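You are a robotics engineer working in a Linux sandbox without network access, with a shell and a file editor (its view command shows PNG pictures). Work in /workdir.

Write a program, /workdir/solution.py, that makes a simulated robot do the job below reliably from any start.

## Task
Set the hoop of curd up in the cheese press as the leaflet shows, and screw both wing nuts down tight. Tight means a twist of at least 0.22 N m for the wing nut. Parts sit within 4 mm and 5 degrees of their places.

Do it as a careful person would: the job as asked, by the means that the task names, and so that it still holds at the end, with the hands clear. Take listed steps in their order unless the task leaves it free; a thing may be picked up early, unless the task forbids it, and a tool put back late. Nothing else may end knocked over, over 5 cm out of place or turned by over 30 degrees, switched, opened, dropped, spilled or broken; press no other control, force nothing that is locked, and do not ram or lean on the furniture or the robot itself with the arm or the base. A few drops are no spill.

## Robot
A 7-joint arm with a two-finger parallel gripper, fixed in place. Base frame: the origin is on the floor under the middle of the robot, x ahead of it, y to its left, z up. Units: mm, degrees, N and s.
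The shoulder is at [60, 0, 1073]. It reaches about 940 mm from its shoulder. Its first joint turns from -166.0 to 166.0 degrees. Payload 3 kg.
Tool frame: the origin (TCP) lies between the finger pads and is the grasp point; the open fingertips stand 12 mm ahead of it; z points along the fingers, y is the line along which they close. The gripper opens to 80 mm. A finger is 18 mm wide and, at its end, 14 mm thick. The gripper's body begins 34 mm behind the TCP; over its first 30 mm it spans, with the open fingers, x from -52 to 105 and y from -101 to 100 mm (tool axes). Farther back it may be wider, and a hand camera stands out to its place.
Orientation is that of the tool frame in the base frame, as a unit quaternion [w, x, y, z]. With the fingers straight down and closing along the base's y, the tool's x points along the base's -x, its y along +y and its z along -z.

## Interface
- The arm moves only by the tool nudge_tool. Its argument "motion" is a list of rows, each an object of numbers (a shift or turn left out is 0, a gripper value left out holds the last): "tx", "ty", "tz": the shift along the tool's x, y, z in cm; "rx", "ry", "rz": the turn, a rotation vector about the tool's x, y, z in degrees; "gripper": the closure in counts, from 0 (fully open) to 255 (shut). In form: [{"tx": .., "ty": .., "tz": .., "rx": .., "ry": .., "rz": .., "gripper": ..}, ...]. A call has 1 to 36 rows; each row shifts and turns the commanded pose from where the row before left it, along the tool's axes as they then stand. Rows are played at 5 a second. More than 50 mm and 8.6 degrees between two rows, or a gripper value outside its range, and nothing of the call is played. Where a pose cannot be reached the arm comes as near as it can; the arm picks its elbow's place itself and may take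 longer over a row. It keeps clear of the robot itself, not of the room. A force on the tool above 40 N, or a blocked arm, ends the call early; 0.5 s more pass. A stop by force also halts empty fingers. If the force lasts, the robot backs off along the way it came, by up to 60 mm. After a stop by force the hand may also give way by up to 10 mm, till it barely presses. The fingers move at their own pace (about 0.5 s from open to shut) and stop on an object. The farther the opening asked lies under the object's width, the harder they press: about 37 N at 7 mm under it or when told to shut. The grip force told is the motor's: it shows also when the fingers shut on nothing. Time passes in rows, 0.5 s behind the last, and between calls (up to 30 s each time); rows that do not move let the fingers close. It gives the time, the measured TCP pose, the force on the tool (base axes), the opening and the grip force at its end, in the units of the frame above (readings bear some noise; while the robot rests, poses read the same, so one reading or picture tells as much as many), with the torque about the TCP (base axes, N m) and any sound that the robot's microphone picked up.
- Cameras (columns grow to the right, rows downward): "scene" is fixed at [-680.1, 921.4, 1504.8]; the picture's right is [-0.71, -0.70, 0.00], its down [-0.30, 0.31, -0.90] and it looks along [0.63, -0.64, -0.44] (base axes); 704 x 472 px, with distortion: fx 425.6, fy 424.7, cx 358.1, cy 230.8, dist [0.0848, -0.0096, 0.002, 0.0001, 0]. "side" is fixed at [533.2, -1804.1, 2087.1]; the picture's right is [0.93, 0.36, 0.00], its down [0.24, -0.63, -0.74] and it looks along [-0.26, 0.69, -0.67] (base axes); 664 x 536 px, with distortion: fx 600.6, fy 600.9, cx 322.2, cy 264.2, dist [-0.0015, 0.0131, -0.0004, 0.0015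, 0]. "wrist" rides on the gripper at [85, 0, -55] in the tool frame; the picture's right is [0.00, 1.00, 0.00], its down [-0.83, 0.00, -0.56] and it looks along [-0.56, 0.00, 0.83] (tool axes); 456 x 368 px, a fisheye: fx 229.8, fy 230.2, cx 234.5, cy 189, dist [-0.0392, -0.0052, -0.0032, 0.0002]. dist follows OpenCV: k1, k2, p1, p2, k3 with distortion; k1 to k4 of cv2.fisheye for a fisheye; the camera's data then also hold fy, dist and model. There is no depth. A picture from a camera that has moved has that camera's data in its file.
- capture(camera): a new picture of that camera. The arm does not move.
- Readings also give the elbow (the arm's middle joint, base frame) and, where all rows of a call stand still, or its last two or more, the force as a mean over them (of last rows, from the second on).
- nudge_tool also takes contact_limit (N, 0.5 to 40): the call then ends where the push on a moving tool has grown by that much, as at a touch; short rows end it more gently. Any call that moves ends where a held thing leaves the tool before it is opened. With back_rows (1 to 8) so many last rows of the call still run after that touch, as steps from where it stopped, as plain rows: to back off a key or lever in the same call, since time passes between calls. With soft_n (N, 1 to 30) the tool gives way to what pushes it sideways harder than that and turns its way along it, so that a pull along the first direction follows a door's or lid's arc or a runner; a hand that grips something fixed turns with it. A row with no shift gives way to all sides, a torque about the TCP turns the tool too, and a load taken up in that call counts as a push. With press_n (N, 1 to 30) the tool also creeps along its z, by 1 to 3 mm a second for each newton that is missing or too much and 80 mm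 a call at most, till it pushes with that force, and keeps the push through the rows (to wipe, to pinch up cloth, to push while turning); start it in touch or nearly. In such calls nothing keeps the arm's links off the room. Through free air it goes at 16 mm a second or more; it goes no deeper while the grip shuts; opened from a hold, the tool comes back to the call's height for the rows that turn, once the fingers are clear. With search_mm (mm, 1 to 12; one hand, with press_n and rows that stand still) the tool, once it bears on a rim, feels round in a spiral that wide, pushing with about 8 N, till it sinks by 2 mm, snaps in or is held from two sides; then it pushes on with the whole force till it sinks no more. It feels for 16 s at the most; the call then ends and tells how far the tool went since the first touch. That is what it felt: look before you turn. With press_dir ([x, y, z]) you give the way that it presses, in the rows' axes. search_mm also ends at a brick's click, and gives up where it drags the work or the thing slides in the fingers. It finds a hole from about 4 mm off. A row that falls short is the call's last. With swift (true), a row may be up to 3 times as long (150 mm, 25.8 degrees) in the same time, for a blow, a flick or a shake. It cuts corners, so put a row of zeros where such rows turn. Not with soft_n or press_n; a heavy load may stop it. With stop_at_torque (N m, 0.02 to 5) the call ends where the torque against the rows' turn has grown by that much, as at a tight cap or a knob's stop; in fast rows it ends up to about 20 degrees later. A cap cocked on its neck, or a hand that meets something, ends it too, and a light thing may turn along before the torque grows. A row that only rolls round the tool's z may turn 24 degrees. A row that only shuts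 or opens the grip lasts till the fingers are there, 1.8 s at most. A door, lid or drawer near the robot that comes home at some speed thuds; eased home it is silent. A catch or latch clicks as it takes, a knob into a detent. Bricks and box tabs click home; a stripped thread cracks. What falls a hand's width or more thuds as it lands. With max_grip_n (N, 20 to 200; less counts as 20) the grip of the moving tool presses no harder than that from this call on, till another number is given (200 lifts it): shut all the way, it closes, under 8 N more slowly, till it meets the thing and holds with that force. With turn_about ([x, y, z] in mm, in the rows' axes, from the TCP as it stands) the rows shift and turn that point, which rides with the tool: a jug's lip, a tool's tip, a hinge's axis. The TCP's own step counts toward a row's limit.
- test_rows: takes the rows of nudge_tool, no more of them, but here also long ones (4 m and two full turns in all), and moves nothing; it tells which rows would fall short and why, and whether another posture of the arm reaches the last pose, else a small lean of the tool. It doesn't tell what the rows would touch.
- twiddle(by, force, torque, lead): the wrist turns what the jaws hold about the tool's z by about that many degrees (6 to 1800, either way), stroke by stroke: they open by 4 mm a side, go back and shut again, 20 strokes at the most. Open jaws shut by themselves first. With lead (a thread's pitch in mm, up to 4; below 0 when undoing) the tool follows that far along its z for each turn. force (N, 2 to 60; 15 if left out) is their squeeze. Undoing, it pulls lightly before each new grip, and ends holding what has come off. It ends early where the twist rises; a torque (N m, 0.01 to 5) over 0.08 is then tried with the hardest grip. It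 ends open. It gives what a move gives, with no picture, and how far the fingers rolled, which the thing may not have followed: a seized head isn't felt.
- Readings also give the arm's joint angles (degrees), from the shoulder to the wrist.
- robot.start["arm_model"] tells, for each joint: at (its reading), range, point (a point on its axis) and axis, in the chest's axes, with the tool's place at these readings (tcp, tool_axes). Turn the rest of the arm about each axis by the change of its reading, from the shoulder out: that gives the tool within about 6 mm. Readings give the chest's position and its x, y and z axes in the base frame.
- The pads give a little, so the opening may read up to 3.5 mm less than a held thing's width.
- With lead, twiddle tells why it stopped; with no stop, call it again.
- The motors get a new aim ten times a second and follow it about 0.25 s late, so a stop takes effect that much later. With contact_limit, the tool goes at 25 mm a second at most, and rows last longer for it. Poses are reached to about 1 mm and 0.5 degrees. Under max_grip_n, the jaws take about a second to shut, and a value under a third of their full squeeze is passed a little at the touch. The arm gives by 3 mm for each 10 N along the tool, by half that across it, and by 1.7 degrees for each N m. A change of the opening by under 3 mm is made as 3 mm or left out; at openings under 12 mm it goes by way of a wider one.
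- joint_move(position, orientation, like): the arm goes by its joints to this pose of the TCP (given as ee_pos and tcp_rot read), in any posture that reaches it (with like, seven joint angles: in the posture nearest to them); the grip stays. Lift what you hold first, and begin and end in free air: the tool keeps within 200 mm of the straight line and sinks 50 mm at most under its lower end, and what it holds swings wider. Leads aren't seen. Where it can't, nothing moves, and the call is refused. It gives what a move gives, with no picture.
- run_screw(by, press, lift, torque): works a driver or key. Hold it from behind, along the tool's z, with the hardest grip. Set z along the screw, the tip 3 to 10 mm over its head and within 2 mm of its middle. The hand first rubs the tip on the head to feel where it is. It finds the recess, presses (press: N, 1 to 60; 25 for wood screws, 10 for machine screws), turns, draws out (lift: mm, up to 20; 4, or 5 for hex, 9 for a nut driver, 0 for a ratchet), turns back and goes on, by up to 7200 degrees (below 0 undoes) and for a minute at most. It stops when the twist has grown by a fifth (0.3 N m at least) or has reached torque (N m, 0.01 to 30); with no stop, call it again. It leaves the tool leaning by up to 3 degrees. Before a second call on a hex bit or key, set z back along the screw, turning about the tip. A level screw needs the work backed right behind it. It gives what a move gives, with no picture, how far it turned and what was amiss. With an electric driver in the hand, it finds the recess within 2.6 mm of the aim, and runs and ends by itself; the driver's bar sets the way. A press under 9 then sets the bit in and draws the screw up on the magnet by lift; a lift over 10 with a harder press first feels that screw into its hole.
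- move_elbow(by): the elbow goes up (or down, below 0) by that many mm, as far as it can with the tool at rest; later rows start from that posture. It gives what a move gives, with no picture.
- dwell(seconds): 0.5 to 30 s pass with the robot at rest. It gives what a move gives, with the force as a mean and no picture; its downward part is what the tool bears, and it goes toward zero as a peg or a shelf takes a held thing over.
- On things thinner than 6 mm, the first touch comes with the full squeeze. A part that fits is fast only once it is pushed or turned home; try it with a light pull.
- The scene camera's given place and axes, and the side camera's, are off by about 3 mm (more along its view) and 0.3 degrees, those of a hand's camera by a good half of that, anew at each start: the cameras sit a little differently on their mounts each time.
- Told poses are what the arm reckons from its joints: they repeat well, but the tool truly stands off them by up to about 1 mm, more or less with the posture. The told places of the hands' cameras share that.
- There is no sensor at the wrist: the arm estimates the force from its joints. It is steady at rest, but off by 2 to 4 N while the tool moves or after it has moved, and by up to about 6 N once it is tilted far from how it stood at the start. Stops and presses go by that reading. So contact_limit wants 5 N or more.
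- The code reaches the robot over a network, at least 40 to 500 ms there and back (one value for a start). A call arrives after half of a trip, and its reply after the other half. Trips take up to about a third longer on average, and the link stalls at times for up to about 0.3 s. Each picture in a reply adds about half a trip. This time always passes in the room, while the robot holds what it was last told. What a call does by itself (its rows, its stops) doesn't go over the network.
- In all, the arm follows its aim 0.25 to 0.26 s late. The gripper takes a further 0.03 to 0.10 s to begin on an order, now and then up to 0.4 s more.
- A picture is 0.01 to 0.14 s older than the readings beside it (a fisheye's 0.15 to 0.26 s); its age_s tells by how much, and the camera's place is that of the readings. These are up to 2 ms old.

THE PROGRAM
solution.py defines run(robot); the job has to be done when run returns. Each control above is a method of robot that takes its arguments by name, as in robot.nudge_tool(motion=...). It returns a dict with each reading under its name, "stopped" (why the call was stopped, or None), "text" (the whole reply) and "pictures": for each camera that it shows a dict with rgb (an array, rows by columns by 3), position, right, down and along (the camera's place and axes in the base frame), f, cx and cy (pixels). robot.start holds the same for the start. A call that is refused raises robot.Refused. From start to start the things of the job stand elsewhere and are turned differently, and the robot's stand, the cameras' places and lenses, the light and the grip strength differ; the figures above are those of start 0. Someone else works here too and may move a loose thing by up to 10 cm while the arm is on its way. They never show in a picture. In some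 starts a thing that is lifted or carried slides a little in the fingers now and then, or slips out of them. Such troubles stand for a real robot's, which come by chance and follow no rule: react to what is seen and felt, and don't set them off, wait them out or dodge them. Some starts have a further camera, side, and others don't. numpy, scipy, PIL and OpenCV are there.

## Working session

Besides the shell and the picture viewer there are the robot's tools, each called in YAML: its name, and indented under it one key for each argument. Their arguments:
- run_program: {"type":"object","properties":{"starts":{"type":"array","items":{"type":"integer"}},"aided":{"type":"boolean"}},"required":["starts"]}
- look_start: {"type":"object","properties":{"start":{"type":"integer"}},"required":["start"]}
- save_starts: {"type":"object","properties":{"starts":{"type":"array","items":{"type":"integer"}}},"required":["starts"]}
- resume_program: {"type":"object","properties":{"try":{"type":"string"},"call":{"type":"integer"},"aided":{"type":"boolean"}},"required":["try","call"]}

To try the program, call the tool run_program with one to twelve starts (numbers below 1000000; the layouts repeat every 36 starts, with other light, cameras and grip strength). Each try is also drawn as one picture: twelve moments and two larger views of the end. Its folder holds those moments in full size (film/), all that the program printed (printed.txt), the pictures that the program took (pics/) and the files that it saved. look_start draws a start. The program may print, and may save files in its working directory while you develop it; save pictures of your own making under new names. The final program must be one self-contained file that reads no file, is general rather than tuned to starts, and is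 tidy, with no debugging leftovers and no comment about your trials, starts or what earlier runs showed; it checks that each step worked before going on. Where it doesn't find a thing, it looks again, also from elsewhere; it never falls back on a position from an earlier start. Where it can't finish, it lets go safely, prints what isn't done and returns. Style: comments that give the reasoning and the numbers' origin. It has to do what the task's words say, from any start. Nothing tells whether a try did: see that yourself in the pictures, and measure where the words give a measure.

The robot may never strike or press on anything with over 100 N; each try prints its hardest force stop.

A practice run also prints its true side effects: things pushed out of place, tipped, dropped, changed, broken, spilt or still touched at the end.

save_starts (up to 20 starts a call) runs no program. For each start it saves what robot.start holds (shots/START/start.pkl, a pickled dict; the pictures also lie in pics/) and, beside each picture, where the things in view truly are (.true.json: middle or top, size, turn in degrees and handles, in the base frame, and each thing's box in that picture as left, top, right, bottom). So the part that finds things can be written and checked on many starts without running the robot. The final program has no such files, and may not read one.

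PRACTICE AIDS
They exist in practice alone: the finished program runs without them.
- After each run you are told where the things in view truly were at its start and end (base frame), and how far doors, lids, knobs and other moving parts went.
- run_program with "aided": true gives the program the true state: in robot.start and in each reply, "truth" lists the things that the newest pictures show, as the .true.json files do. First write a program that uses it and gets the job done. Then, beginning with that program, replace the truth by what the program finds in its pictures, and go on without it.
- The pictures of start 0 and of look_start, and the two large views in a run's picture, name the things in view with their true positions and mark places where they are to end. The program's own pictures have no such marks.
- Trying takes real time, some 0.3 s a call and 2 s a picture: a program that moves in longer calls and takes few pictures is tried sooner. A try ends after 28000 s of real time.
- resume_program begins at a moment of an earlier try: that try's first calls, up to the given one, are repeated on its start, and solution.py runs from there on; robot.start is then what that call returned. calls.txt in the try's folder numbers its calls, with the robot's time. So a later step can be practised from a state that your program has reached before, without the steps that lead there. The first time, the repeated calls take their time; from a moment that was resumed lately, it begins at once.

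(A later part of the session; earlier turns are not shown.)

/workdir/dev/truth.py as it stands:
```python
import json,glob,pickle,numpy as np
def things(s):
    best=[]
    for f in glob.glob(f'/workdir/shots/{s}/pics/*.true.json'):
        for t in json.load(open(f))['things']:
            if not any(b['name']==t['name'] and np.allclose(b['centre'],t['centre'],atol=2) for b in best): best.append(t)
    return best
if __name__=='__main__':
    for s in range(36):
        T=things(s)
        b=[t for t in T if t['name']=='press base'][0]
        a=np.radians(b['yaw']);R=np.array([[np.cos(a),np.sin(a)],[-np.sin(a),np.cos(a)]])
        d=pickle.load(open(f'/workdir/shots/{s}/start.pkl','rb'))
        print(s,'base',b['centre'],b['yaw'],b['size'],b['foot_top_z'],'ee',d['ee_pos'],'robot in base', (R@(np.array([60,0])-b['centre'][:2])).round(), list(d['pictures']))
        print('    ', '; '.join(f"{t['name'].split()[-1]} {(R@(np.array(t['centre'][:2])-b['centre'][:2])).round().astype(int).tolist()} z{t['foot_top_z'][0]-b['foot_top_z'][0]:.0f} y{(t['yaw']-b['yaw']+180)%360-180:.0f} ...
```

View /workdir/view/w0.png

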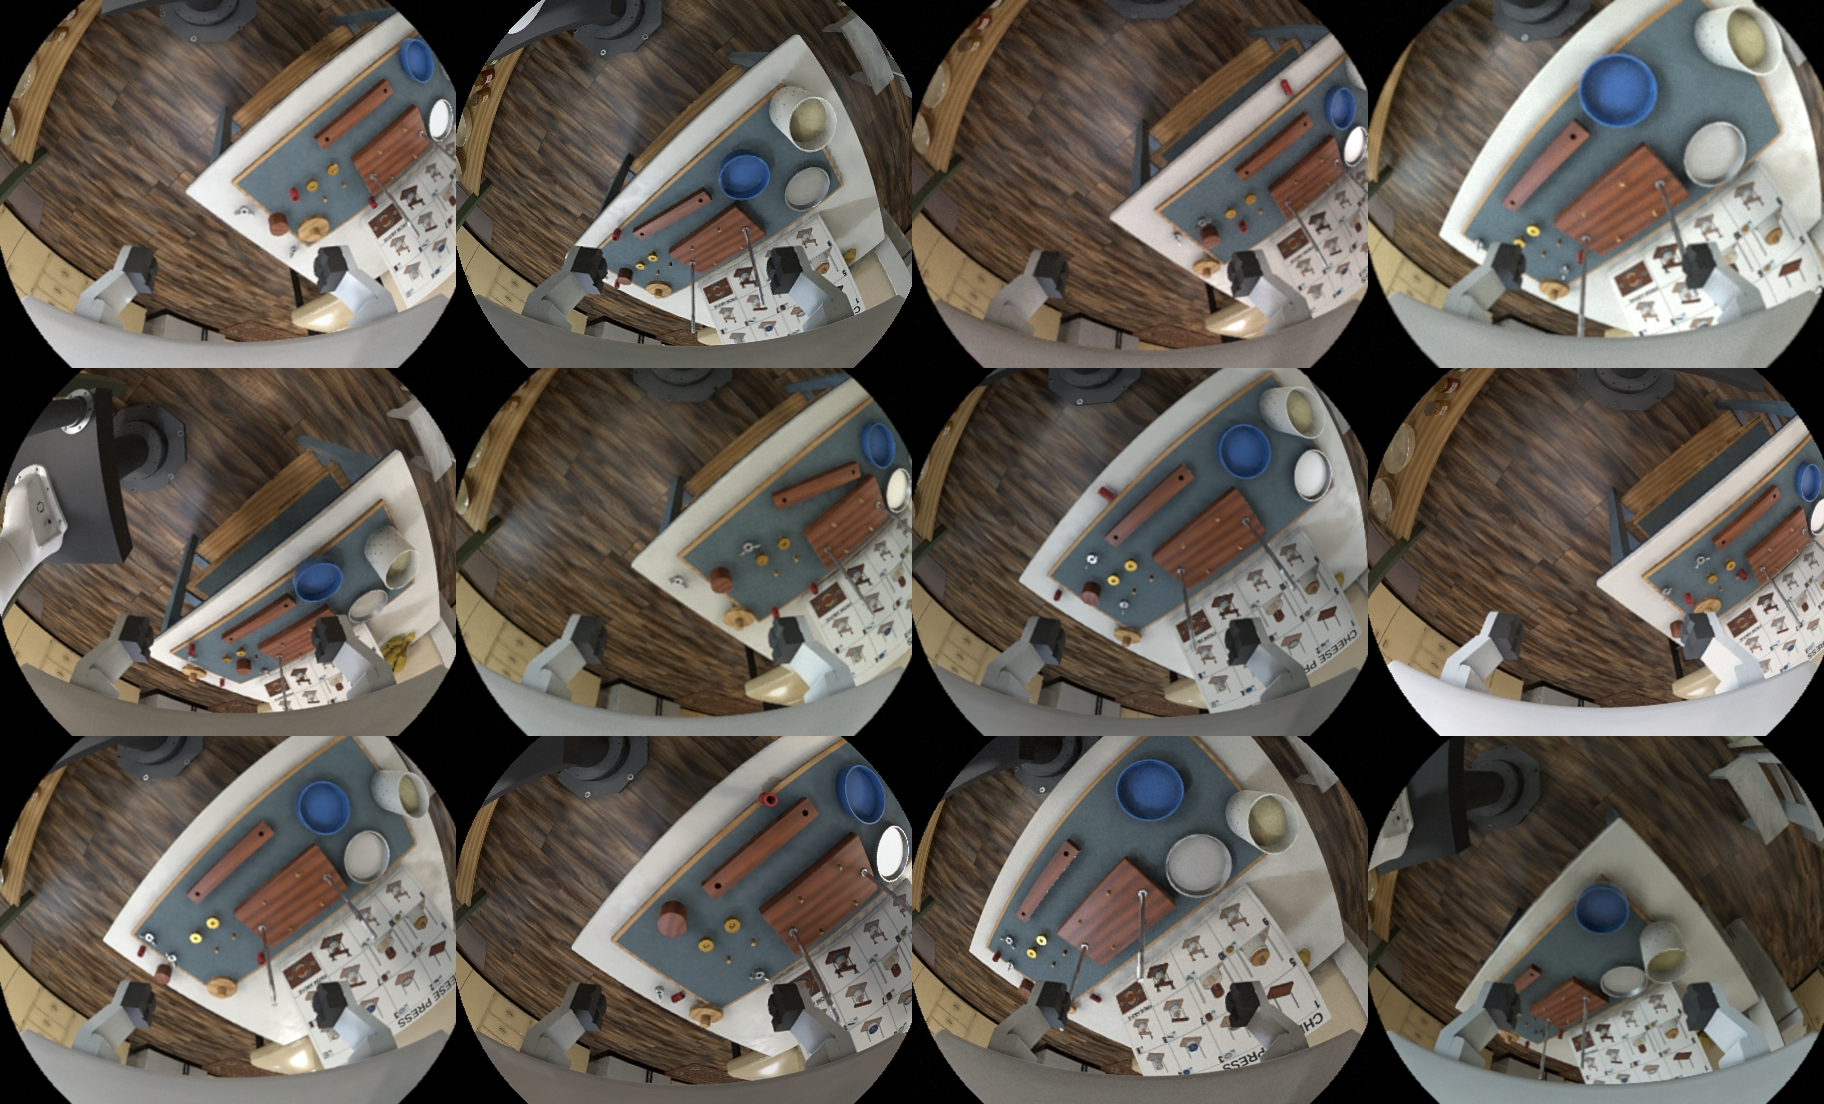

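```bash
cd /workdir; python3 -c "
import sys; sys.path.insert(0,'dev')
from truth import *
for s in range(36):
    for t in things(s):
        if t.get('tilt',0)>1 or t['name'] in('leaflet',) or 'leaflet' in t['name']: print(s,{k:v for k,v in t.items() if k!='box'})
print(set(t['name'] for s in range(36) for t in things(s)))
print([t for t in things(3) if 'board' in t['name']])
"
```

```text
2 {'name': 'follower disc', 'centre': [935.0, 166.0, 766.0], 'size': [81.0, 81.0, 40.0], 'yaw': -21.0, 'tilt': 9, 'foot_top_z': [738.0, 794.0], 'handles': [[936.0, 165.0, 774.0]]}
2 {'name': 'press spring', 'centre': [434.0, 259.0, 749.0], 'size': [18.0, 18.0, 30.0], 'yaw': -49.0, 'tilt': 90, 'foot_top_z': [738.0, 760.0]}
3 {'name': 'leaflet', 'centre': [687.0, 502.0, 873.0], 'size': [420.0, 193.0, 265.0], 'yaw': -43.0, 'tilt': 0, 'foot_top_z': [740.0, 1005.0]}
4 {'name': 'follower disc', 'centre': [590.0, 317.0, 766.0], 'size': [81.0, 81.0, 40.0], 'yaw': 37.0, 'tilt': 9, 'foot_top_z': [739.0, 793.0], 'handles': [[591.0, 316.0, 774.0]]}
5 {'name': 'follower disc', 'centre': [767.0, 160.0, 767.0], 'size': [81.0, 81.0, 40.0], 'yaw': 35.0, 'tilt': 12, 'foot_top_z': [738.0, 796.0], 'handles': [[768.0, 158.0, 775.0]]}
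6 {'name': 'follower disc', 'centre': [871.0, 196.0, 768.0], 'size': [81.0, 81.0, 40.0], 'yaw': -102.0, 'tilt': 12, 'foot_top_z': [736.0, 799.0], 'handles': [[872.0, 195.0, 775.0]]}
6 {'name': 'press spring', 'centre': [463.0, 177.0, 749.0], 'size': [18.0, 18.0, 30.0], 'yaw': 139.0, 'tilt': 90, 'foot_top_z': [738.0, 760.0]}
9 {'name': 'follower disc', 'centre': [695.0, 437.0, 767.0], 'size': [81.0, 81.0, 40.0], 'yaw': -18.0, 'tilt': 11, 'foot_top_z': [737.0, 797.0], 'handles': [[696.0, 436.0, 775.0]]}
9 {'name': 'press spring', 'centre': [635.0, 374.0, 749.0], 'size': [18.0, 18.0, 30.0], 'yaw': 42.0, 'tilt': 90, 'foot_top_z': [736.0, 762.0]}
10 {'name': 'follower disc', 'centre': [796.0, 200.0, 769.0], 'size': [81.0, 81.0, 40.0], 'yaw': -136.0, 'tilt': 14, 'foot_top_z': [739.0, 798.0], 'handles': [[797.0, 199.0, 776.0]]}
10 {'name': 'press spring', 'centre': [754.0, 306.0, 749.0], 'size': [18.0, 18.0, 30.0], 'yaw': 135.0, 'tilt': 90, 'foot_top_z': [736.0, 762.0]}
10 {'name': 'leaflet', 'centre': [637.0, 562.0, 873.0], 'size': [420.0, 193.0, 265.0], 'yaw': -42.0, 'tilt': 0, 'foot_top_z': [740.0, 1005.0]}
11 {'name': 'wing nut', 'centre': [755.0, 76.0, 750.0], 'size': [47.0, 20.0, 23.0], 'yaw': 51.0, 'tilt': 90, 'foot_top_z': [734.0, 765.0]}
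13 {'name': 'follower disc', 'centre': [903.0, 105.0, 770.0], 'size': [81.0, 81.0, 40.0], 'yaw': 151.0, 'tilt': 16, 'foot_top_z': [737.0, 803.0], 'handles': [[905.0, 104.0, 778.0]]}
15 {'name': 'follower disc', 'centre': [850.0, 110.0, 768.0], 'size': [81.0, 81.0, 40.0], 'yaw': 61.0, 'tilt': 13, 'foot_top_z': [737.0, 799.0], 'handles': [[851.0, 109.0, 776.0]]}
16 {'name': 'press spring', 'centre': [738.0, 129.0, 749.0], 'size': [18.0, 18.0, 30.0], 'yaw': -135.0, 'tilt': 90, 'foot_top_z': [736.0, 762.0]}
19 {'name': 'press spring', 'centre': [434.0, 202.0, 749.0], 'size': [18.0, 18.0, 30.0], 'yaw': 139.0, 'tilt': 90, 'foot_top_z': [738.0, 760.0]}
21 {'name': 'follower disc', 'centre': [725.0, 104.0, 766.0], 'size': [81.0, 81.0, 40.0], 'yaw': -126.0, 'tilt': 10, 'foot_top_z': [739.0, 794.0], 'handles': [[726.0, 103.0, 774.0]]}
21 {'name': 'press spring', 'centre': [523.0, 31.0, 749.0], 'size': [18.0, 18.0, 30.0], 'yaw': 133.0, 'tilt': 90, 'foot_top_z': [740.0, 759.0]}
21 {'name': 'wing nut', 'centre': [652.0, 42.0, 750.0], 'size': [47.0, 20.0, 23.0], 'yaw': 77.0, 'tilt': 90, 'foot_top_z': [734.0, 765.0]}
22 {'name': 'press spring', 'centre': [375.0, 262.0, 749.0], 'size': [18.0, 18.0, 30.0], 'yaw': 136.0, 'tilt': 90, 'foot_top_z': [738.0, 760.0]}
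24 {'name': 'wing nut', 'centre': [555.0, -475.0, 750.0], 'size': [47.0, 20.0, 23.0], 'yaw': 7.0, 'tilt': 90, 'foot_top_z': [734.0, 765.0]}
25 {'name': 'press spring', 'centre': [678.0, -74.0, 749.0], 'size': [18.0, 18.0, 30.0], 'yaw': 40.0, 'tilt': 90, 'foot_top_z': [738.0, 760.0]}
26 {'name': 'follower disc', 'centre': [856.0, 248.0, 767.0], 'size': [81.0, 81.0, 40.0], 'yaw': 159.0, 'tilt': 11, 'foot_top_z': [737.0, 798.0], 'handles': [[857.0, 247.0, 775.0]]}
27 {'name': 'press spring', 'centre': [887.0, 164.0, 749.0], 'size': [18.0, 18.0, 30.0], 'yaw': 138.0, 'tilt': 90, 'foot_top_z': [736.0, 762.0]}
27 {'name': 'leaflet', 'centre': [715.0, 473.0, 873.0], 'size': [420.0, 193.0, 265.0], 'yaw': -47.0, 'tilt': 0, 'foot_top_z': [740.0, 1005.0]}
28 {'name': 'press spring', 'centre': [477.0, 146.0, 749.0], 'size': [18.0, 18.0, 30.0], 'yaw': 133.0, 'tilt': 90, 'foot_top_z': [736.0, 762.0]}
29 {'name': 'follower disc', 'centre': [929.0, 182.0, 768.0], 'size': [81.0, 81.0, 40.0], 'yaw': -135.0, 'tilt': 12, 'foot_top_z': [740.0, 796.0], 'handles': [[930.0, 181.0, 775.0]]}
30 {'name': 'press spring', 'centre': [514.0, 257.0, 749.0], 'size': [18.0, 18.0, 30.0], 'yaw': -44.0, 'tilt': 90, 'foot_top_z': [737.0, 762.0]}
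30 {'name': 'wing nut', 'centre': [879.0, 137.0, 752.0], 'size': [47.0, 20.0, 23.0], 'yaw': 152.0, 'tilt': 2, 'foot_top_z': [740.0, 764.0]}
31 {'name': 'follower disc', 'centre': [909.0, 165.0, 768.0], 'size': [81.0, 81.0, 40.0], 'yaw': -131.0, 'tilt': 12, 'foot_top_z': [739.0, 797.0], 'handles': [[910.0, 164.0, 776.0]]}
31 {'name': 'press spring', 'centre': [549.0, 150.0, 749.0], 'size': [18.0, 18.0, 30.0], 'yaw': 135.0, 'tilt': 90, 'foot_top_z': [736.0, 762.0]}
32 {'name': 'press spring', 'centre': [469.0, 156.0, 749.0], 'size': [18.0, 18.0, 30.0], 'yaw': -50.0, 'tilt': 90, 'foot_top_z': [736.0, 762.0]}
32 {'name': 'leaflet', 'centre': [747.0, 522.0, 873.0], 'size': [420.0, 193.0, 265.0], 'yaw': -43.0, 'tilt': 0, 'foot_top_z': [740.0, 1005.0]}
33 {'name': 'pusher block', 'centre': [808.0, 37.0, 762.0], 'size': [44.0, 44.0, 36.0], 'yaw': -144.0, 'tilt': 90, 'foot_top_z': [736.0, 787.0]}
34 {'name': 'follower disc', 'centre': [842.0, 181.0, 769.0], 'size': [81.0, 81.0, 40.0], 'yaw': -26.0, 'tilt': 15, 'foot_top_z': [737.0, 802.0], 'handles': [[843.0, 180.0, 777.0]]}
34 {'name': 'press spring', 'centre': [679.0, -3.0, 749.0], 'size': [18.0, 18.0, 30.0], 'yaw': -135.0, 'tilt': 90, 'foot_top_z': [737.0, 762.0]}
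{'press spring', 'brass collar', 'drip pan', 'leaflet', 'cross bar', 'cheese hoop', 'press base', 'pusher block', 'follower disc', 'parts board', 'wing nut', 'drain cup'}
[{'name': 'parts board', 'centre': [527.0, 279.0, 755.0], 'size': [660.0, 300.0, 30.0], 'yaw': -45.0, 'tilt': 0, 'foot_top_z': [740.0, 770.0], 'box': [97, -10, 413, 273]}]
```

look_start:
  start: 3

```text
time_s: 0.0
ee_pos: [396.6, 279.4, 1009.0]
tcp_rot: [0.0, 0.0, 1.0, 0.0]
wrist_force: [0.1, 0.0, 0.3]
ft_torque: [0.0, 0.01, -0.01]
finger_gap: 80.1
grasp_force: 0.2
joint angles: [39.0, -14.3, 0.7, 144.3, 0.2, 50.0, 39.6]
elbow: [60.9, 2.2, 1400.1]
chest position: [-0.0, 0.0, 1072.9]
chest axes: [[1.0, 0.0, 0.0], [0.0, 1.0, 0.0], [0.0, 0.0, 1.0]]
pictures: runs/003_start3/pics/000_scene.png, runs/003_start3/pics/000_wrist.png, runs/003_start3/pics/000_side.png
```

View /workdir/runs/003_start3/pics/000_wrist.png

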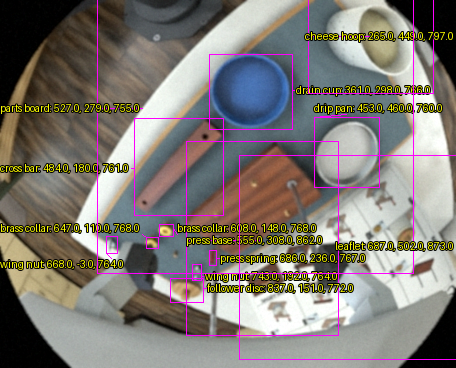

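```bash
cd /workdir; python3 -c "
import cv2,numpy as np
ims=[cv2.imread(f'shots/{s}/pics/000_scene.png') for s in [1,2,5,9,24,28]]
cv2.imwrite(f'view/s0.png',np.vstack([np.hstack(ims[i*2:i*2+2]) for i in range(3)]))
"
```

```text
(no output)
```

View /workdir/view/s0.png

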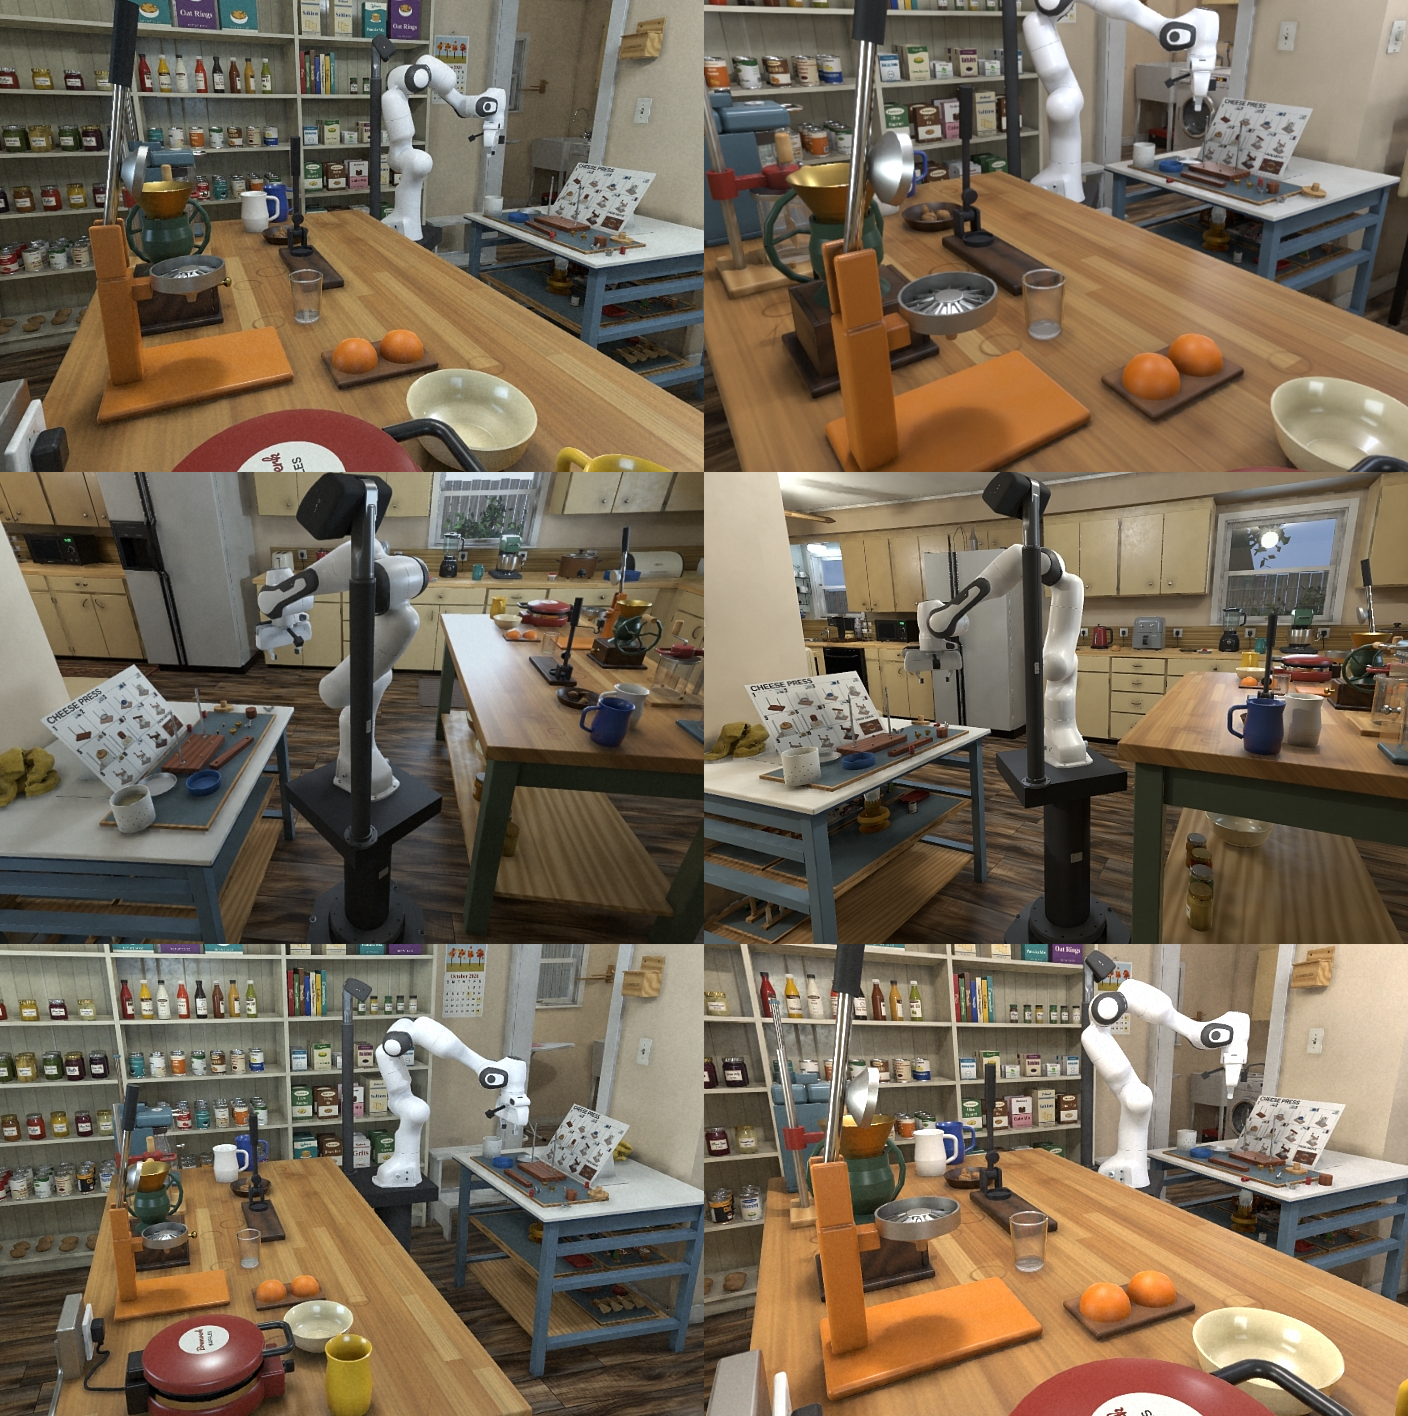

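```bash
cd /workdir; cat > dev/lib0.py <<'E'
import numpy as np, cv2, pickle
from scipy.spatial.transform import Rotation as Rot
def quat2R(q): return Rot.from_quat([q[1],q[2],q[3],q[0]]).as_matrix()
def Rz(d): return Rot.from_euler('z',d,degrees=True).as_matrix()
def Rx(d): return Rot.from_euler('x',d,degrees=True).as_matrix()
def Ry(d): return Rot.from_euler('y',d,degrees=True).as_matrix()
DOWN=np.diag([-1.,1,-1])
class Arm:
    def __init__(s,robot):
        s.r=robot; s.take(robot.start); s.n=0
    def take(s,rep):
        s.rep=rep; s.p=np.array(rep['ee_pos'],float); s.R=quat2R(rep['tcp_rot']); return rep
    def go(s,p,R=None,step=40,rstep=8,grip=None,**kw):
        R=s.R if R is None else R
        p=np.array(p,float)
        rv=Rot.from_matrix(s.R.T@R).as_rotvec(degrees=True)
        n=int(max(1,np.ceil(np.linalg.norm(p-s.p)/step),np.ceil(np.linalg.norm(rv)/rstep)))
        rows=[];Rc=s.R
        for i in range(n):
            d=Rc.T@(p-s.p)/n/10; r=rv/n
            row=dict(tx=d[0],ty=d[1],tz=d[2],rx=r[0],ry=r[1],rz=r[2])
            row={k:float(v) for k,v in row.items()}
            if grip is not None: row['gripper']=grip
            rows.append(row); Rc=Rc@Rot.from_rotvec(r,degrees=True).as_matrix()
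        for i in range(0,n,36):
            rep=s.take(s.r.nudge_tool(motion=rows[i:i+36],**kw))
        print('go',p.round(1),'->',s.p,'ang',np.degrees(Rot.from_matrix(s.R.T@R).magnitude()).round(2),rep['stopped'],rep['wrist_force'],rep['time_s'],list(rep.get('pictures',{})),rep['joint angles'])
        return rep
    def snap(s,name):
        rep=s.r.capture(camera='wrist')
        pickle.dump(dict(rep,ee=s.p,R=s.R),open(f'{name}.pkl','wb'))
        return rep
E
cat dev/lib0.py > solution.py; cat >> solution.py <<'E'
def run(robot):
    a=Arm(robot)
    print(robot.start['truth'])
    B=np.array([555.,308,0]); Q=Rz(-45)
    H=Q@Rz(90)@DOWN   # camera toward the robot, looking to the back
    def cam_to(c,R):
        return a.go(B+Q@np.array(c)-R@np.array([85,0,-55]),R)
    rep=a.go(a.p+[0,0,120],H); print(rep['text'])
    rep=a.snap('a'); print(rep.keys(), rep['text'])
    for i,x in enumerate([-200,-100,0,100]):
        cam_to([x,130,1075],H@Ry(-12)); a.snap(f'top{i}')
    cam_to([100,-10,1100],H)
    for i,x in enumerate([100,0,-100,-200]):
        cam_to([x,60,1055],H); a.snap(f'mid{i}')
    cam_to([-200,30,980],H); 
    cam_to([-215,60,930],H); a.snap('low0')
    cam_to([-215,60,1100],H)
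    cam_to([215,60,1100],H)
    cam_to([215,60,930],H); a.snap('low1')
    cam_to([215,-80,930],H); a.snap('low2')
    cam_to([215,-180,890],H); a.snap('low3')
    cam_to([310,-180,890],H); a.snap('low4')
    cam_to([310,-220,1100],H)
    cam_to([0,-220,1100],H)
    cam_to([0,-220,900],H); a.snap('low5')
    cam_to([-160,-220,920],H); a.snap('low6')
    cam_to([-300,-220,980],H); a.snap('low7')
E
```

```text
(no output)
```

run_program:
  starts: [3]
  aided: true

```text
start 3: the program ran to its end; ended at 34 s after 40 calls; force stops 0; side effects: none; picture: runs/004_start3/film.png
truly, at the start (base frame, mm): press base middle [555.0, 308.0, 862.0], turned -45.0 degrees; drip pan middle [453.0, 460.0, 760.0], turned -45.0 degrees; drain cup middle [361.0, 298.0, 766.0], turned -147.0 degrees; cheese hoop middle [265.0, 449.0, 797.0], turned 23.0 degrees; follower disc middle [837.0, 151.0, 772.0], turned -27.0 degrees; pusher block middle [736.0, 26.0, 770.0], turned 53.0 degrees; cross bar middle [484.0, 180.0, 761.0], turned -45.0 degrees; press spring middle [686.0, 236.0, 767.0], turned 24.0 degrees; brass collar middle [608.0, 148.0, 768.0], turned -45.0 degrees; press spring middle [682.0, 47.0, 767.0], turned 169.0 degrees; brass collar middle [647.0, 110.0, 768.0], turned -45.0 degrees; wing nut middle [668.0, -3.0, 764.0], turned 154.0 degrees; wing nut middle [743.0, 192.0, 764.0], turned 168.0 degrees; parts board middle [527.0, 279.0, 755.0], turned -45.0 degrees; leaflet middle [687.0, 502.0, 873.0], turned -43.0 degrees
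truly, at the end (base frame, mm): press base middle [555.0, 308.0, 862.0], turned -45.0 degrees; drip pan middle [453.0, 460.0, 760.0], turned -45.0 degrees; drain cup middle [361.0, 298.0, 766.0], turned -147.0 degrees; cheese hoop middle [265.0, 449.0, 797.0], turned 23.0 degrees; follower disc middle [837.0, 151.0, 772.0], turned -27.0 degrees; pusher block middle [736.0, 26.0, 770.0], turned 53.0 degrees; cross bar middle [484.0, 180.0, 761.0], turned -45.0 degrees; press spring middle [686.0, 236.0, 767.0], turned 24.0 degrees; brass collar middle [608.0, 148.0, 768.0], turned -45.0 degrees; press spring middle [682.0, 47.0, 767.0], turned 169.0 degrees; brass collar middle [647.0, 110.0, 768.0], turned -45.0 degrees; wing nut middle [668.0, -3.0, 764.0], turned 154.0 degrees; wing nut middle [743.0, 192.0, 764.0], turned 168.0 degrees; leaflet middle [687.0, 502.0, 873.0], turned -43.0 degrees; parts board middle [527.0, 279.0, 755.0], turned -45.0 degrees; lamp chimney middle [576.0, 329.0, 601.0], turned -45.0 degrees
9.5, 2.7, 63.5, -10.9]
go [ 784.5  396.1 1038.9] -> [ 785.   395.  1038.9] ang 0.19 None [0.2, 1.4, 0.1] 8.9 [] [27.9, 56.2, -0.3, 39.4, 4.0, 73.1, -18.0]
go [ 678.7  290.3 1045. ] -> [ 677.9  291.  1045.1] ang 0.71 None [-1.0, 0.6, -0.4] 10.5 [] [27.0, 24.7, -2.1, 88.3, 0.9, 66.3, -20.6]
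go [ 728.2  339.8 1000. ] -> [728.5 339.7 998.8] ang 0.67 None [-1.2, 0.2, 0.2] 11.8 [] [27.8, 42.2, -1.4, 66.4, 1.0, 71.8, -18.2]
go [ 657.5  410.5 1000. ] -> [ 657.8  409.8 1000.1] ang 0.26 None [-0.6, -0.7, 0.9] 13.2 [] [34.4, 35.6, 0.2, 77.5, -0.3, 66.9, -10.3]
go [ 586.8  481.2 1000. ] -> [ 586.9  481.6 1001.3] ang 0.27 None [-0.2, 0.4, -0.7] 14.5 [] [42.4, 33.2, 0.1, 81.3, -0.3, 65.5, -2.3]
go [ 516.1  552.  1000. ] -> [ 515.1  551.8 1000. ] ang 0.45 None [-0.9, 0.3, -0.9] 15.9 [] [48.6, 33.5, 2.4, 81.1, -1.2, 65.3, 5.8]
go [494.9 530.7 925. ] -> [495.1 530.9 925.3] ang 0.12 None [-0.9, 0.6, -0.7] 17.3 [] [48.5, 32.9, 2.6, 93.6, -1.7, 53.7, 6.7]
go [505.5 562.6 875. ] -> [505.  562.8 875.1] ang 0.26 None [-1.1, 0.1, 1.3] 18.3 [] [49.5, 42.7, 2.7, 84.5, -2.3, 53.1, 7.9]
go [ 505.5  562.6 1045. ] -> [ 505.1  561.3 1044.7] ang 0.03 None [-1.3, 1.0, -0.7] 20.0 [] [48.7, 32.2, 3.8, 76.6, -2.1, 71.3, 7.6]
go [ 809.6  258.5 1045. ] -> [ 799.4  265.  1043.6] ang 0.12 None [-1.4, 0.5, 0.6] 23.7 [] [20.6, 61.0, -3.2, 27.0, 2.9, 91.9, -25.9]
go [809.6 258.5 875. ] -> [811.3 259.3 875.1] ang 0.12 None [-0.8, -0.4, 0.5] 25.4 [] [19.4, 86.3, -5.6, 5.4, 5.7, 88.3, -26.2]
go [710.6 159.5 875. ] -> [811.6 258.9 874.5] ang 0.12 None [-0.3, 0.1, 1.0] 27.2 [] [19.3, 86.3, -5.6, 5.5, 5.6, 88.2, -26.2]
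go [639.9  88.8 835. ] -> [811.6 259.1 874.7] ang 0.12 None [0.0, 0.0, 1.1] 28.1 [] [19.3, 86.3, -5.6, 5.5, 5.6, 88.3, -26.2]
go [707.   21.6 835. ] -> [811.3 256.6 875. ] ang 0.47 None [-0.3, 0.5, 0.0] 29.1 [] [19.2, 85.9, -5.5, 6.1, 5.6, 88.5, -26.4]
go [ 678.7   -6.7 1045. ] -> [811.9 254.4 876.1] ang 0.47 None [-0.2, 0.7, -0.2] 30.0 [] [19.0, 85.9, -5.5, 6.0, 5.6, 88.7, -26.6]
go [ 459.5  212.5 1045. ] -> [811.3 254.8 877.8] ang 0.62 None [0.0, 1.0, -0.4] 30.8 [] [19.3, 85.8, -9.5, 5.9, 9.6, 89.0, -26.7]
go [459.5 212.5 845. ] -> [810.1 254.5 877.4] ang 0.62 None [-0.7, 1.0, -0.3] 31.6 [] [19.2, 86.2, -9.4, 5.2, 9.6, 89.4, -26.6]
go [346.4 325.7 865. ] -> [810.  255.5 877.5] ang 1.17 None [-0.3, -0.3, 0.1] 32.7 [] [19.7, 85.3, -13.4, 6.7, 13.6, 89.3, -26.8]
go [247.4 424.7 925. ] -> [808.7 256.3 877.6] ang 1.17 None [-0.3, 0.4, -0.6] 33.6 [] [19.7, 85.7, -13.4, 6.0, 13.5, 89.6, -26.7]
```

```bash
cd /workdir; ls runs/004_start3 runs/004_start3/*/ | head -80; head -c 5000 runs/004_start3/printed.txt | cut -c1-900; cat runs/004_start3/calls.txt | cut -c1-200 | head -8; python3 -c "
import pickle
for s in range(36):
    d=pickle.load(open(f'shots/{s}/start.pkl','rb')); print(s,d['chest position'],d['arm_model']['point'][0],end=' | ')
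"
```

```text
runs/004_start3:
a.pkl
calls.txt
film
film.png
low0.pkl
low1.pkl
low2.pkl
low3.pkl
low4.pkl
low5.pkl
low6.pkl
low7.pkl
mid0.pkl
mid1.pkl
mid2.pkl
mid3.pkl
pics
printed.txt
solution.py
top0.pkl
top1.pkl
top2.pkl
top3.pkl

runs/004_start3/film/:
00_0s.png
01_6s.png
02_6s.png
03_12s.png
04_12s.png
05_17s.png
06_17s.png
07_24s.png
08_24s.png
09_29s.png
10_29s.png
11_34s.png

runs/004_start3/pics/:
000_scene.json
000_scene.png
000_side.json
000_side.png
000_wrist.json
000_wrist.png
002_wrist.json
002_wrist.png
004_wrist.json
004_wrist.png
007_wrist.json
007_wrist.png
009_wrist.json
009_wrist.png
011_wrist.json
011_wrist.png
015_wrist.json
015_wrist.png
017_wrist.json
017_wrist.png
019_wrist.json
019_wrist.png
021_wrist.json
021_wrist.png
025_wrist.json
025_wrist.png
030_wrist.json
030_wrist.png
032_wrist.json
032_wrist.png
034_wrist.json
034_wrist.png
037_wrist.json
037_wrist.png
041_wrist.json
041_wrist.png
043_wrist.json
043_wrist.png
045_wrist.json
045_wrist.png
[{'name': 'press base', 'centre': [555.0, 308.0, 862.0], 'size': [210.0, 124.0, 220.0], 'yaw': -45.0, 'tilt': 0, 'foot_top_z': [752.0, 972.0]}, {'name': 'drip pan', 'centre': [453.0, 460.0, 760.0], 'size': [114.0, 114.0, 17.0], 'yaw': -45.0, 'tilt': 0, 'foot_top_z': [752.0, 769.0], 'handles': [[491.0, 421.0, 765.0]]}, {'name': 'drain cup', 'centre': [361.0, 298.0, 766.0], 'size': [98.0, 98.0, 28.0], 'yaw': -147.0, 'tilt': 0, 'foot_top_z': [752.0, 780.0], 'handles': [[321.0, 273.0, 774.0]]}, {'name': 'cheese hoop', 'centre': [265.0, 449.0, 797.0], 'size': [89.0, 89.0, 90.0], 'yaw': 23.0, 'tilt': 0, 'foot_top_z': [752.0, 842.0], 'handles': [[305.0, 465.0, 832.0]]}, {'name': 'follower disc', 'centre': [837.0, 151.0, 772.0], 'size': [81.0, 81.0, 40.0], 'yaw': -27.0, 'tilt': 0, 'foot_top_z': [752.0, 792.0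], 'handles': [[837.0, 151.0, 780.0]]}, {'name': 'pusher block', 'centre': [736.0, 26.0, 
go [ 396.6  279.4 1129. ] -> [ 396.2  279.2 1129.1] ang 0.21 None [-0.9, -0.4, 0.3] 2.0 [] [44.2, -21.5, -3.9, 132.6, -1.6, 68.9, -4.1]
time_s: 2.0
ee_pos: [396.2, 279.2, 1129.1]
tcp_rot: [0.0, -0.384, 0.923, -0.001]
wrist_force: [-0.9, -0.4, 0.3]
ft_torque: [0.12, -0.25, -0.11]
finger_gap: 80.1
grasp_force: 0.1
joint angles: [44.2, -21.5, -3.9, 132.6, -1.6, 68.9, -4.1]
elbow: [36.1, -32.0, 1396.9]
joints allow a turn about the tool's z of: [130.0, -250.0]
chest position: [-0.0, 0.0, 1072.9]
chest axes: [[1.0, 0.0, 0.0], [0.0, 1.0, 0.0], [0.0, 0.0, 1.0]]
dict_keys(['stopped', 'text', 'taken', 'truth', 'pictures']) taken
go [ 572.4  608.2 1038.9] -> [ 573.3  608.1 1038.5] ang 0.31 None [-1.1, 0.8, -0.3] 4.7 [] [50.4, 42.9, -0.5, 62.9, -0.7, 62.5, 5.5]
go [ 643.1  537.5 1038.9] -> [ 642.6  537.8 1038.7] ang 0.3 None [-1.1, 0.8, -0.3] 6.1 [] [42.8, 41.9, -0.4, 64.5, 1.2, 61.6, -2.8]
go [ 713.8  466.8 1038.9] -> [ 714.2  466.7 1039.1] ang 0.3 None [-1.6, 1.0, 0.0] 7.4 [] [35.4, 44.9, -0.5, 59.5, 2.7, 63.5, -10.9]
go [ 784.5  396.1 1038.9] -> [ 785.   395.  1038.9] ang 0.19 None [0.2, 1.4, 0.1] 8.9 [] [27.9, 56.2, -0.3, 39.4, 4.0, 73.1, -18.0]
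go [ 678.7  290.3 1045. ] -> [ 677.9  291.  1045.1] ang 0.71 None [-1.0, 0.6, -0.4] 10.5 [] [27.0, 24.7, -2.1, 88.3, 0.9, 66.3, -20.6]
go [ 728.2  339.8 1000. ] -> [728.5 339.7 998.8] ang 0.67 None [-1.2, 0.2, 0.2] 11.8 [] [27.8, 42.2, -1.4, 66.4, 1.0, 71.8, -18.2]
go [ 657.5  410.5 1000. ] -> [ 657.8  409.8 1000.1] ang 0.26 None [-0.6, -0.7, 0.9] 13.2 [] [34.4, 35.6, 0.2, 77.5, -0.3, 66.9, -10.3]
go [ 586.8  481.2 1000. ] -> [ 586.9  481.6 1001.3] ang 0.27 None [-0.2, 0.4, -0.7] 14.5 [] [42.4, 33.2, 0.1, 81.3, -0.3, 65.5, -2.3]
go [ 516.1  552.  1000. ] -> [ 515.1  551.8 1000. ] ang 0.45 None [-0.9, 0.3, -0.9] 15.9 [] [48.6, 33.5, 2.4, 81.1, -1.2, 65.3, 5.8]
go [494.9 530.7 925. ] -> [495.1 530.9 925.3] ang 0.12 None [-0.9, 0.6, -0.7] 17.3 [] [48.5, 32.9, 2.6, 93.6, -1.7, 53.7, 6.7]
go [505.5 562.6 875. ] -> [505.  562.8 875.1] ang 0.26 None [-1.1, 0.1, 1.3] 18.3 [] [49.5, 42.7, 2.7, 84.5, -2.3, 53.1, 7.9]
go [ 505.5  562.6 1045. ] -> [ 505.1  561.3 1044.7] ang 0.03 None [-1.3, 1.0, -0.7] 20.0 [] [48.7, 32.2, 3.8, 76.6, -2.1, 71.3, 7.6]
go [ 809.6  258.5 1045. ] -> [ 799.4  265.  1043.6] ang 0.12 None [-1.4, 0.5, 0.6] 23.7 [] [20.6, 61.0, -3.2, 27.0, 2.9, 91.9, -25.9]
go [809.6 258.5 875. ] -> [811.3 259.3 875.1] ang 0.12 None [-0.8, -0.4, 0.5] 25.4 [] [19.4, 86.3, -5.6, 5.4, 5.7, 88.3, -26.2]
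go [710.6 159.5 875. ] -> [811.6 258.9 874.5] ang 0.12 None [-0.3, 0.1, 1.0] 27.2 [] [19.3, 86.3, -5.6, 5.5, 5.6, 88.2, -26.2]
go [639.9  88.8 835. ] -> [811.6 259.1 874.7] ang 0.12 None [0.0, 0.0, 1.1] 28.1 [] [19.3, 86.3, -5.6, 5.5, 5.6, 88.3, -26.2]
go [707.   21.6 835.
1 2.0 s nudge_tool
2 2.1 s capture
3 4.7 s nudge_tool
4 4.8 s capture
5 6.1 s nudge_tool
6 6.2 s capture
7 7.4 s nudge_tool
8 7.5 s capture
0 [-0.0, -0.0, 1072.9] [60.0, 0.0, 0.0] | 1 [-0.1, 0.1, 1072.9] [60.0, 0.0, 0.0] | 2 [0.1, 0.1, 1073.1] [60.0, 0.0, 0.0] | 3 [-0.0, 0.0, 1072.9] [60.0, 0.0, 0.0] | 4 [-0.1, 0.0, 1073.0] [60.0, 0.0, 0.0] | 5 [0.1, -0.2, 1072.8] [60.0, 0.0, 0.0] | 6 [-0.1, -0.2, 1073.1] [60.0, 0.0, 0.0] | 7 [-0.0, 0.1, 1073.1] [60.0, 0.0, 0.0] | 8 [-0.2, -0.0, 1073.0] [60.0, 0.0, 0.0] | 9 [0.1, -0.0, 1073.1] [60.0, 0.0, 0.0] | 10 [0.0, 0.1, 1072.9] [60.0, 0.0, 0.0] | 11 [-0.2, 0.1, 1072.8] [60.0, 0.0, 0.0] | 12 [-0.1, -0.2, 1073.0] [60.0, 0.0, 0.0] | 13 [0.1, 0.1, 1073.0] [60.0, 0.0, 0.0] | 14 [0.0, 0.0, 1072.8] [60.0, 0.0, 0.0] | 15 [-0.0, -0.1, 1072.8] [60.0, 0.0, 0.0] | 16 [0.0, -0.0, 1072.8] [60.0, 0.0, 0.0] | 17 [0.1, -0.1, 1073.2] [60.0, 0.0, 0.0] | 18 [0.1, -0.2, 1072.9] [60.0, 0.0, 0.0] | 19 [0.1, -0.0, 1073.0] [60.0, 0.0, 0.0] | 20 [0.0, 0.1, 1072.9] [60.0, 0.0, 0.0] | 21 [-0.1, 0.1, 1073.1] [60.0, 0.0, 0.0] | 22 [-0.2, -0.0, 1072.8] [60.0, 0.0, 0.0] | 23 [-0.0, 0.0, 1072.9] [60.0, 0.0, 0.0] | 24 [-0.1, -0.1, 1073.1] [60.0, 0.0, 0.0] | 25 [-0.1, -0.1, 1073.0] [60.0, 0.0, 0.0] | 26 [-0.0, 0.0, 1073.0] [60.0, 0.0, 0.0] | 27 [0.0, -0.0, 1072.9] [60.0, 0.0, 0.0] | 28 [0.1, -0.0, 1073.1] [60.0, 0.0, 0.0] | 29 [-0.0, 0.0, 1072.9] [60.0, 0.0, 0.0] | 30 [0.0, -0.1, 1072.8] [60.0, 0.0, 0.0] | 31 [-0.1, 0.1, 1073.0] [60.0, 0.0, 0.0] | 32 [0.0, 0.1, 1073.0] [60.0, 0.0, 0.0] | 33 [-0.0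, 0.1, 1073.0] [60.0, 0.0, 0.0] | 34 [0.1, -0.0, 1073.0] [60.0, 0.0, 0.0] | 35 [0.1, 0.1, 1073.1] [60.0, 0.0, 0.0] | 
```

```bash
cd /workdir; cat > dev/cam.py <<'E'
import numpy as np, cv2, pickle
def Rz(d):
    a=np.radians(d); return np.array([[np.cos(a),-np.sin(a),0],[np.sin(a),np.cos(a),0],[0,0,1]])
def project(c,P):
    P=np.asarray(P,float); d=P-np.asarray(c['position'])
    x=d@np.asarray(c['right']);y=d@np.asarray(c['down']);z=d@np.asarray(c['along'])
    k=c['dist']
    if c['model']=='fisheye':
        r=np.hypot(x,y)+1e-9; t=np.arctan2(r,z); t2=t*t
        td=t*(1+t2*(k[0]+t2*(k[1]+t2*(k[2]+t2*k[3]))))
        return np.stack([c['f']*td*x/r+c['cx'],c['fy']*td*y/r+c['cy']],-1)
    x=x/z;y=y/z;r2=x*x+y*y;g=1+r2*(k[0]+r2*(k[1]+r2*k[4]))
    return np.stack([c['f']*(x*g+2*k[2]*x*y+k[3]*(r2+2*x*x))+c['cx'],c['fy']*(y*g+k[2]*(r2+2*y*y)+2*k[3]*x*y)+c['cy']],-1)
def plane(c,O,U,V,w,h,s,interp=cv2.INTER_CUBIC):
    u,v=np.meshgrid(np.arange(int(w*s))/s,np.arange(int(h*s))/s)
    P=np.asarray(O)+u[...,None]*np.asarray(U)+v[...,None]*np.asarray(V)
    m=project(c,P).astype(np.float32)
    return cv2.remap(np.ascontiguousarray(c['rgb'][...,::-1]),m[...,0],m[...,1],interp)
E
python3 -c "
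import sys; sys.path.insert(0,'dev')
from cam import *
Q=Rz(-43); C=np.array([687,502,873.])
ims=[]
for n in ['top0','top1','top2','top3','mid1','mid2','mid3','low0']:
    c=pickle.load(open(f'runs/004_start3/{n}.pkl','rb'))['pictures']['wrist']
    ims.append(cv2.rotate(c['rgb'][...,::-1],cv2.ROTATE_180))
ims=[cv2.resize(i,None,fx=2,fy=2,interpolation=cv2.INTER_CUBIC) for i in ims]
cv2.imwrite('view/l0.png',np.vstack([np.hstack(ims[0:2]),np.hstack(ims[2:4])]))
cv2.imwrite('view/l1.png',np.vstack([np.hstack(ims[4:6]),np.hstack(ims[6:8])]))
"
```

```text
(no output)
```

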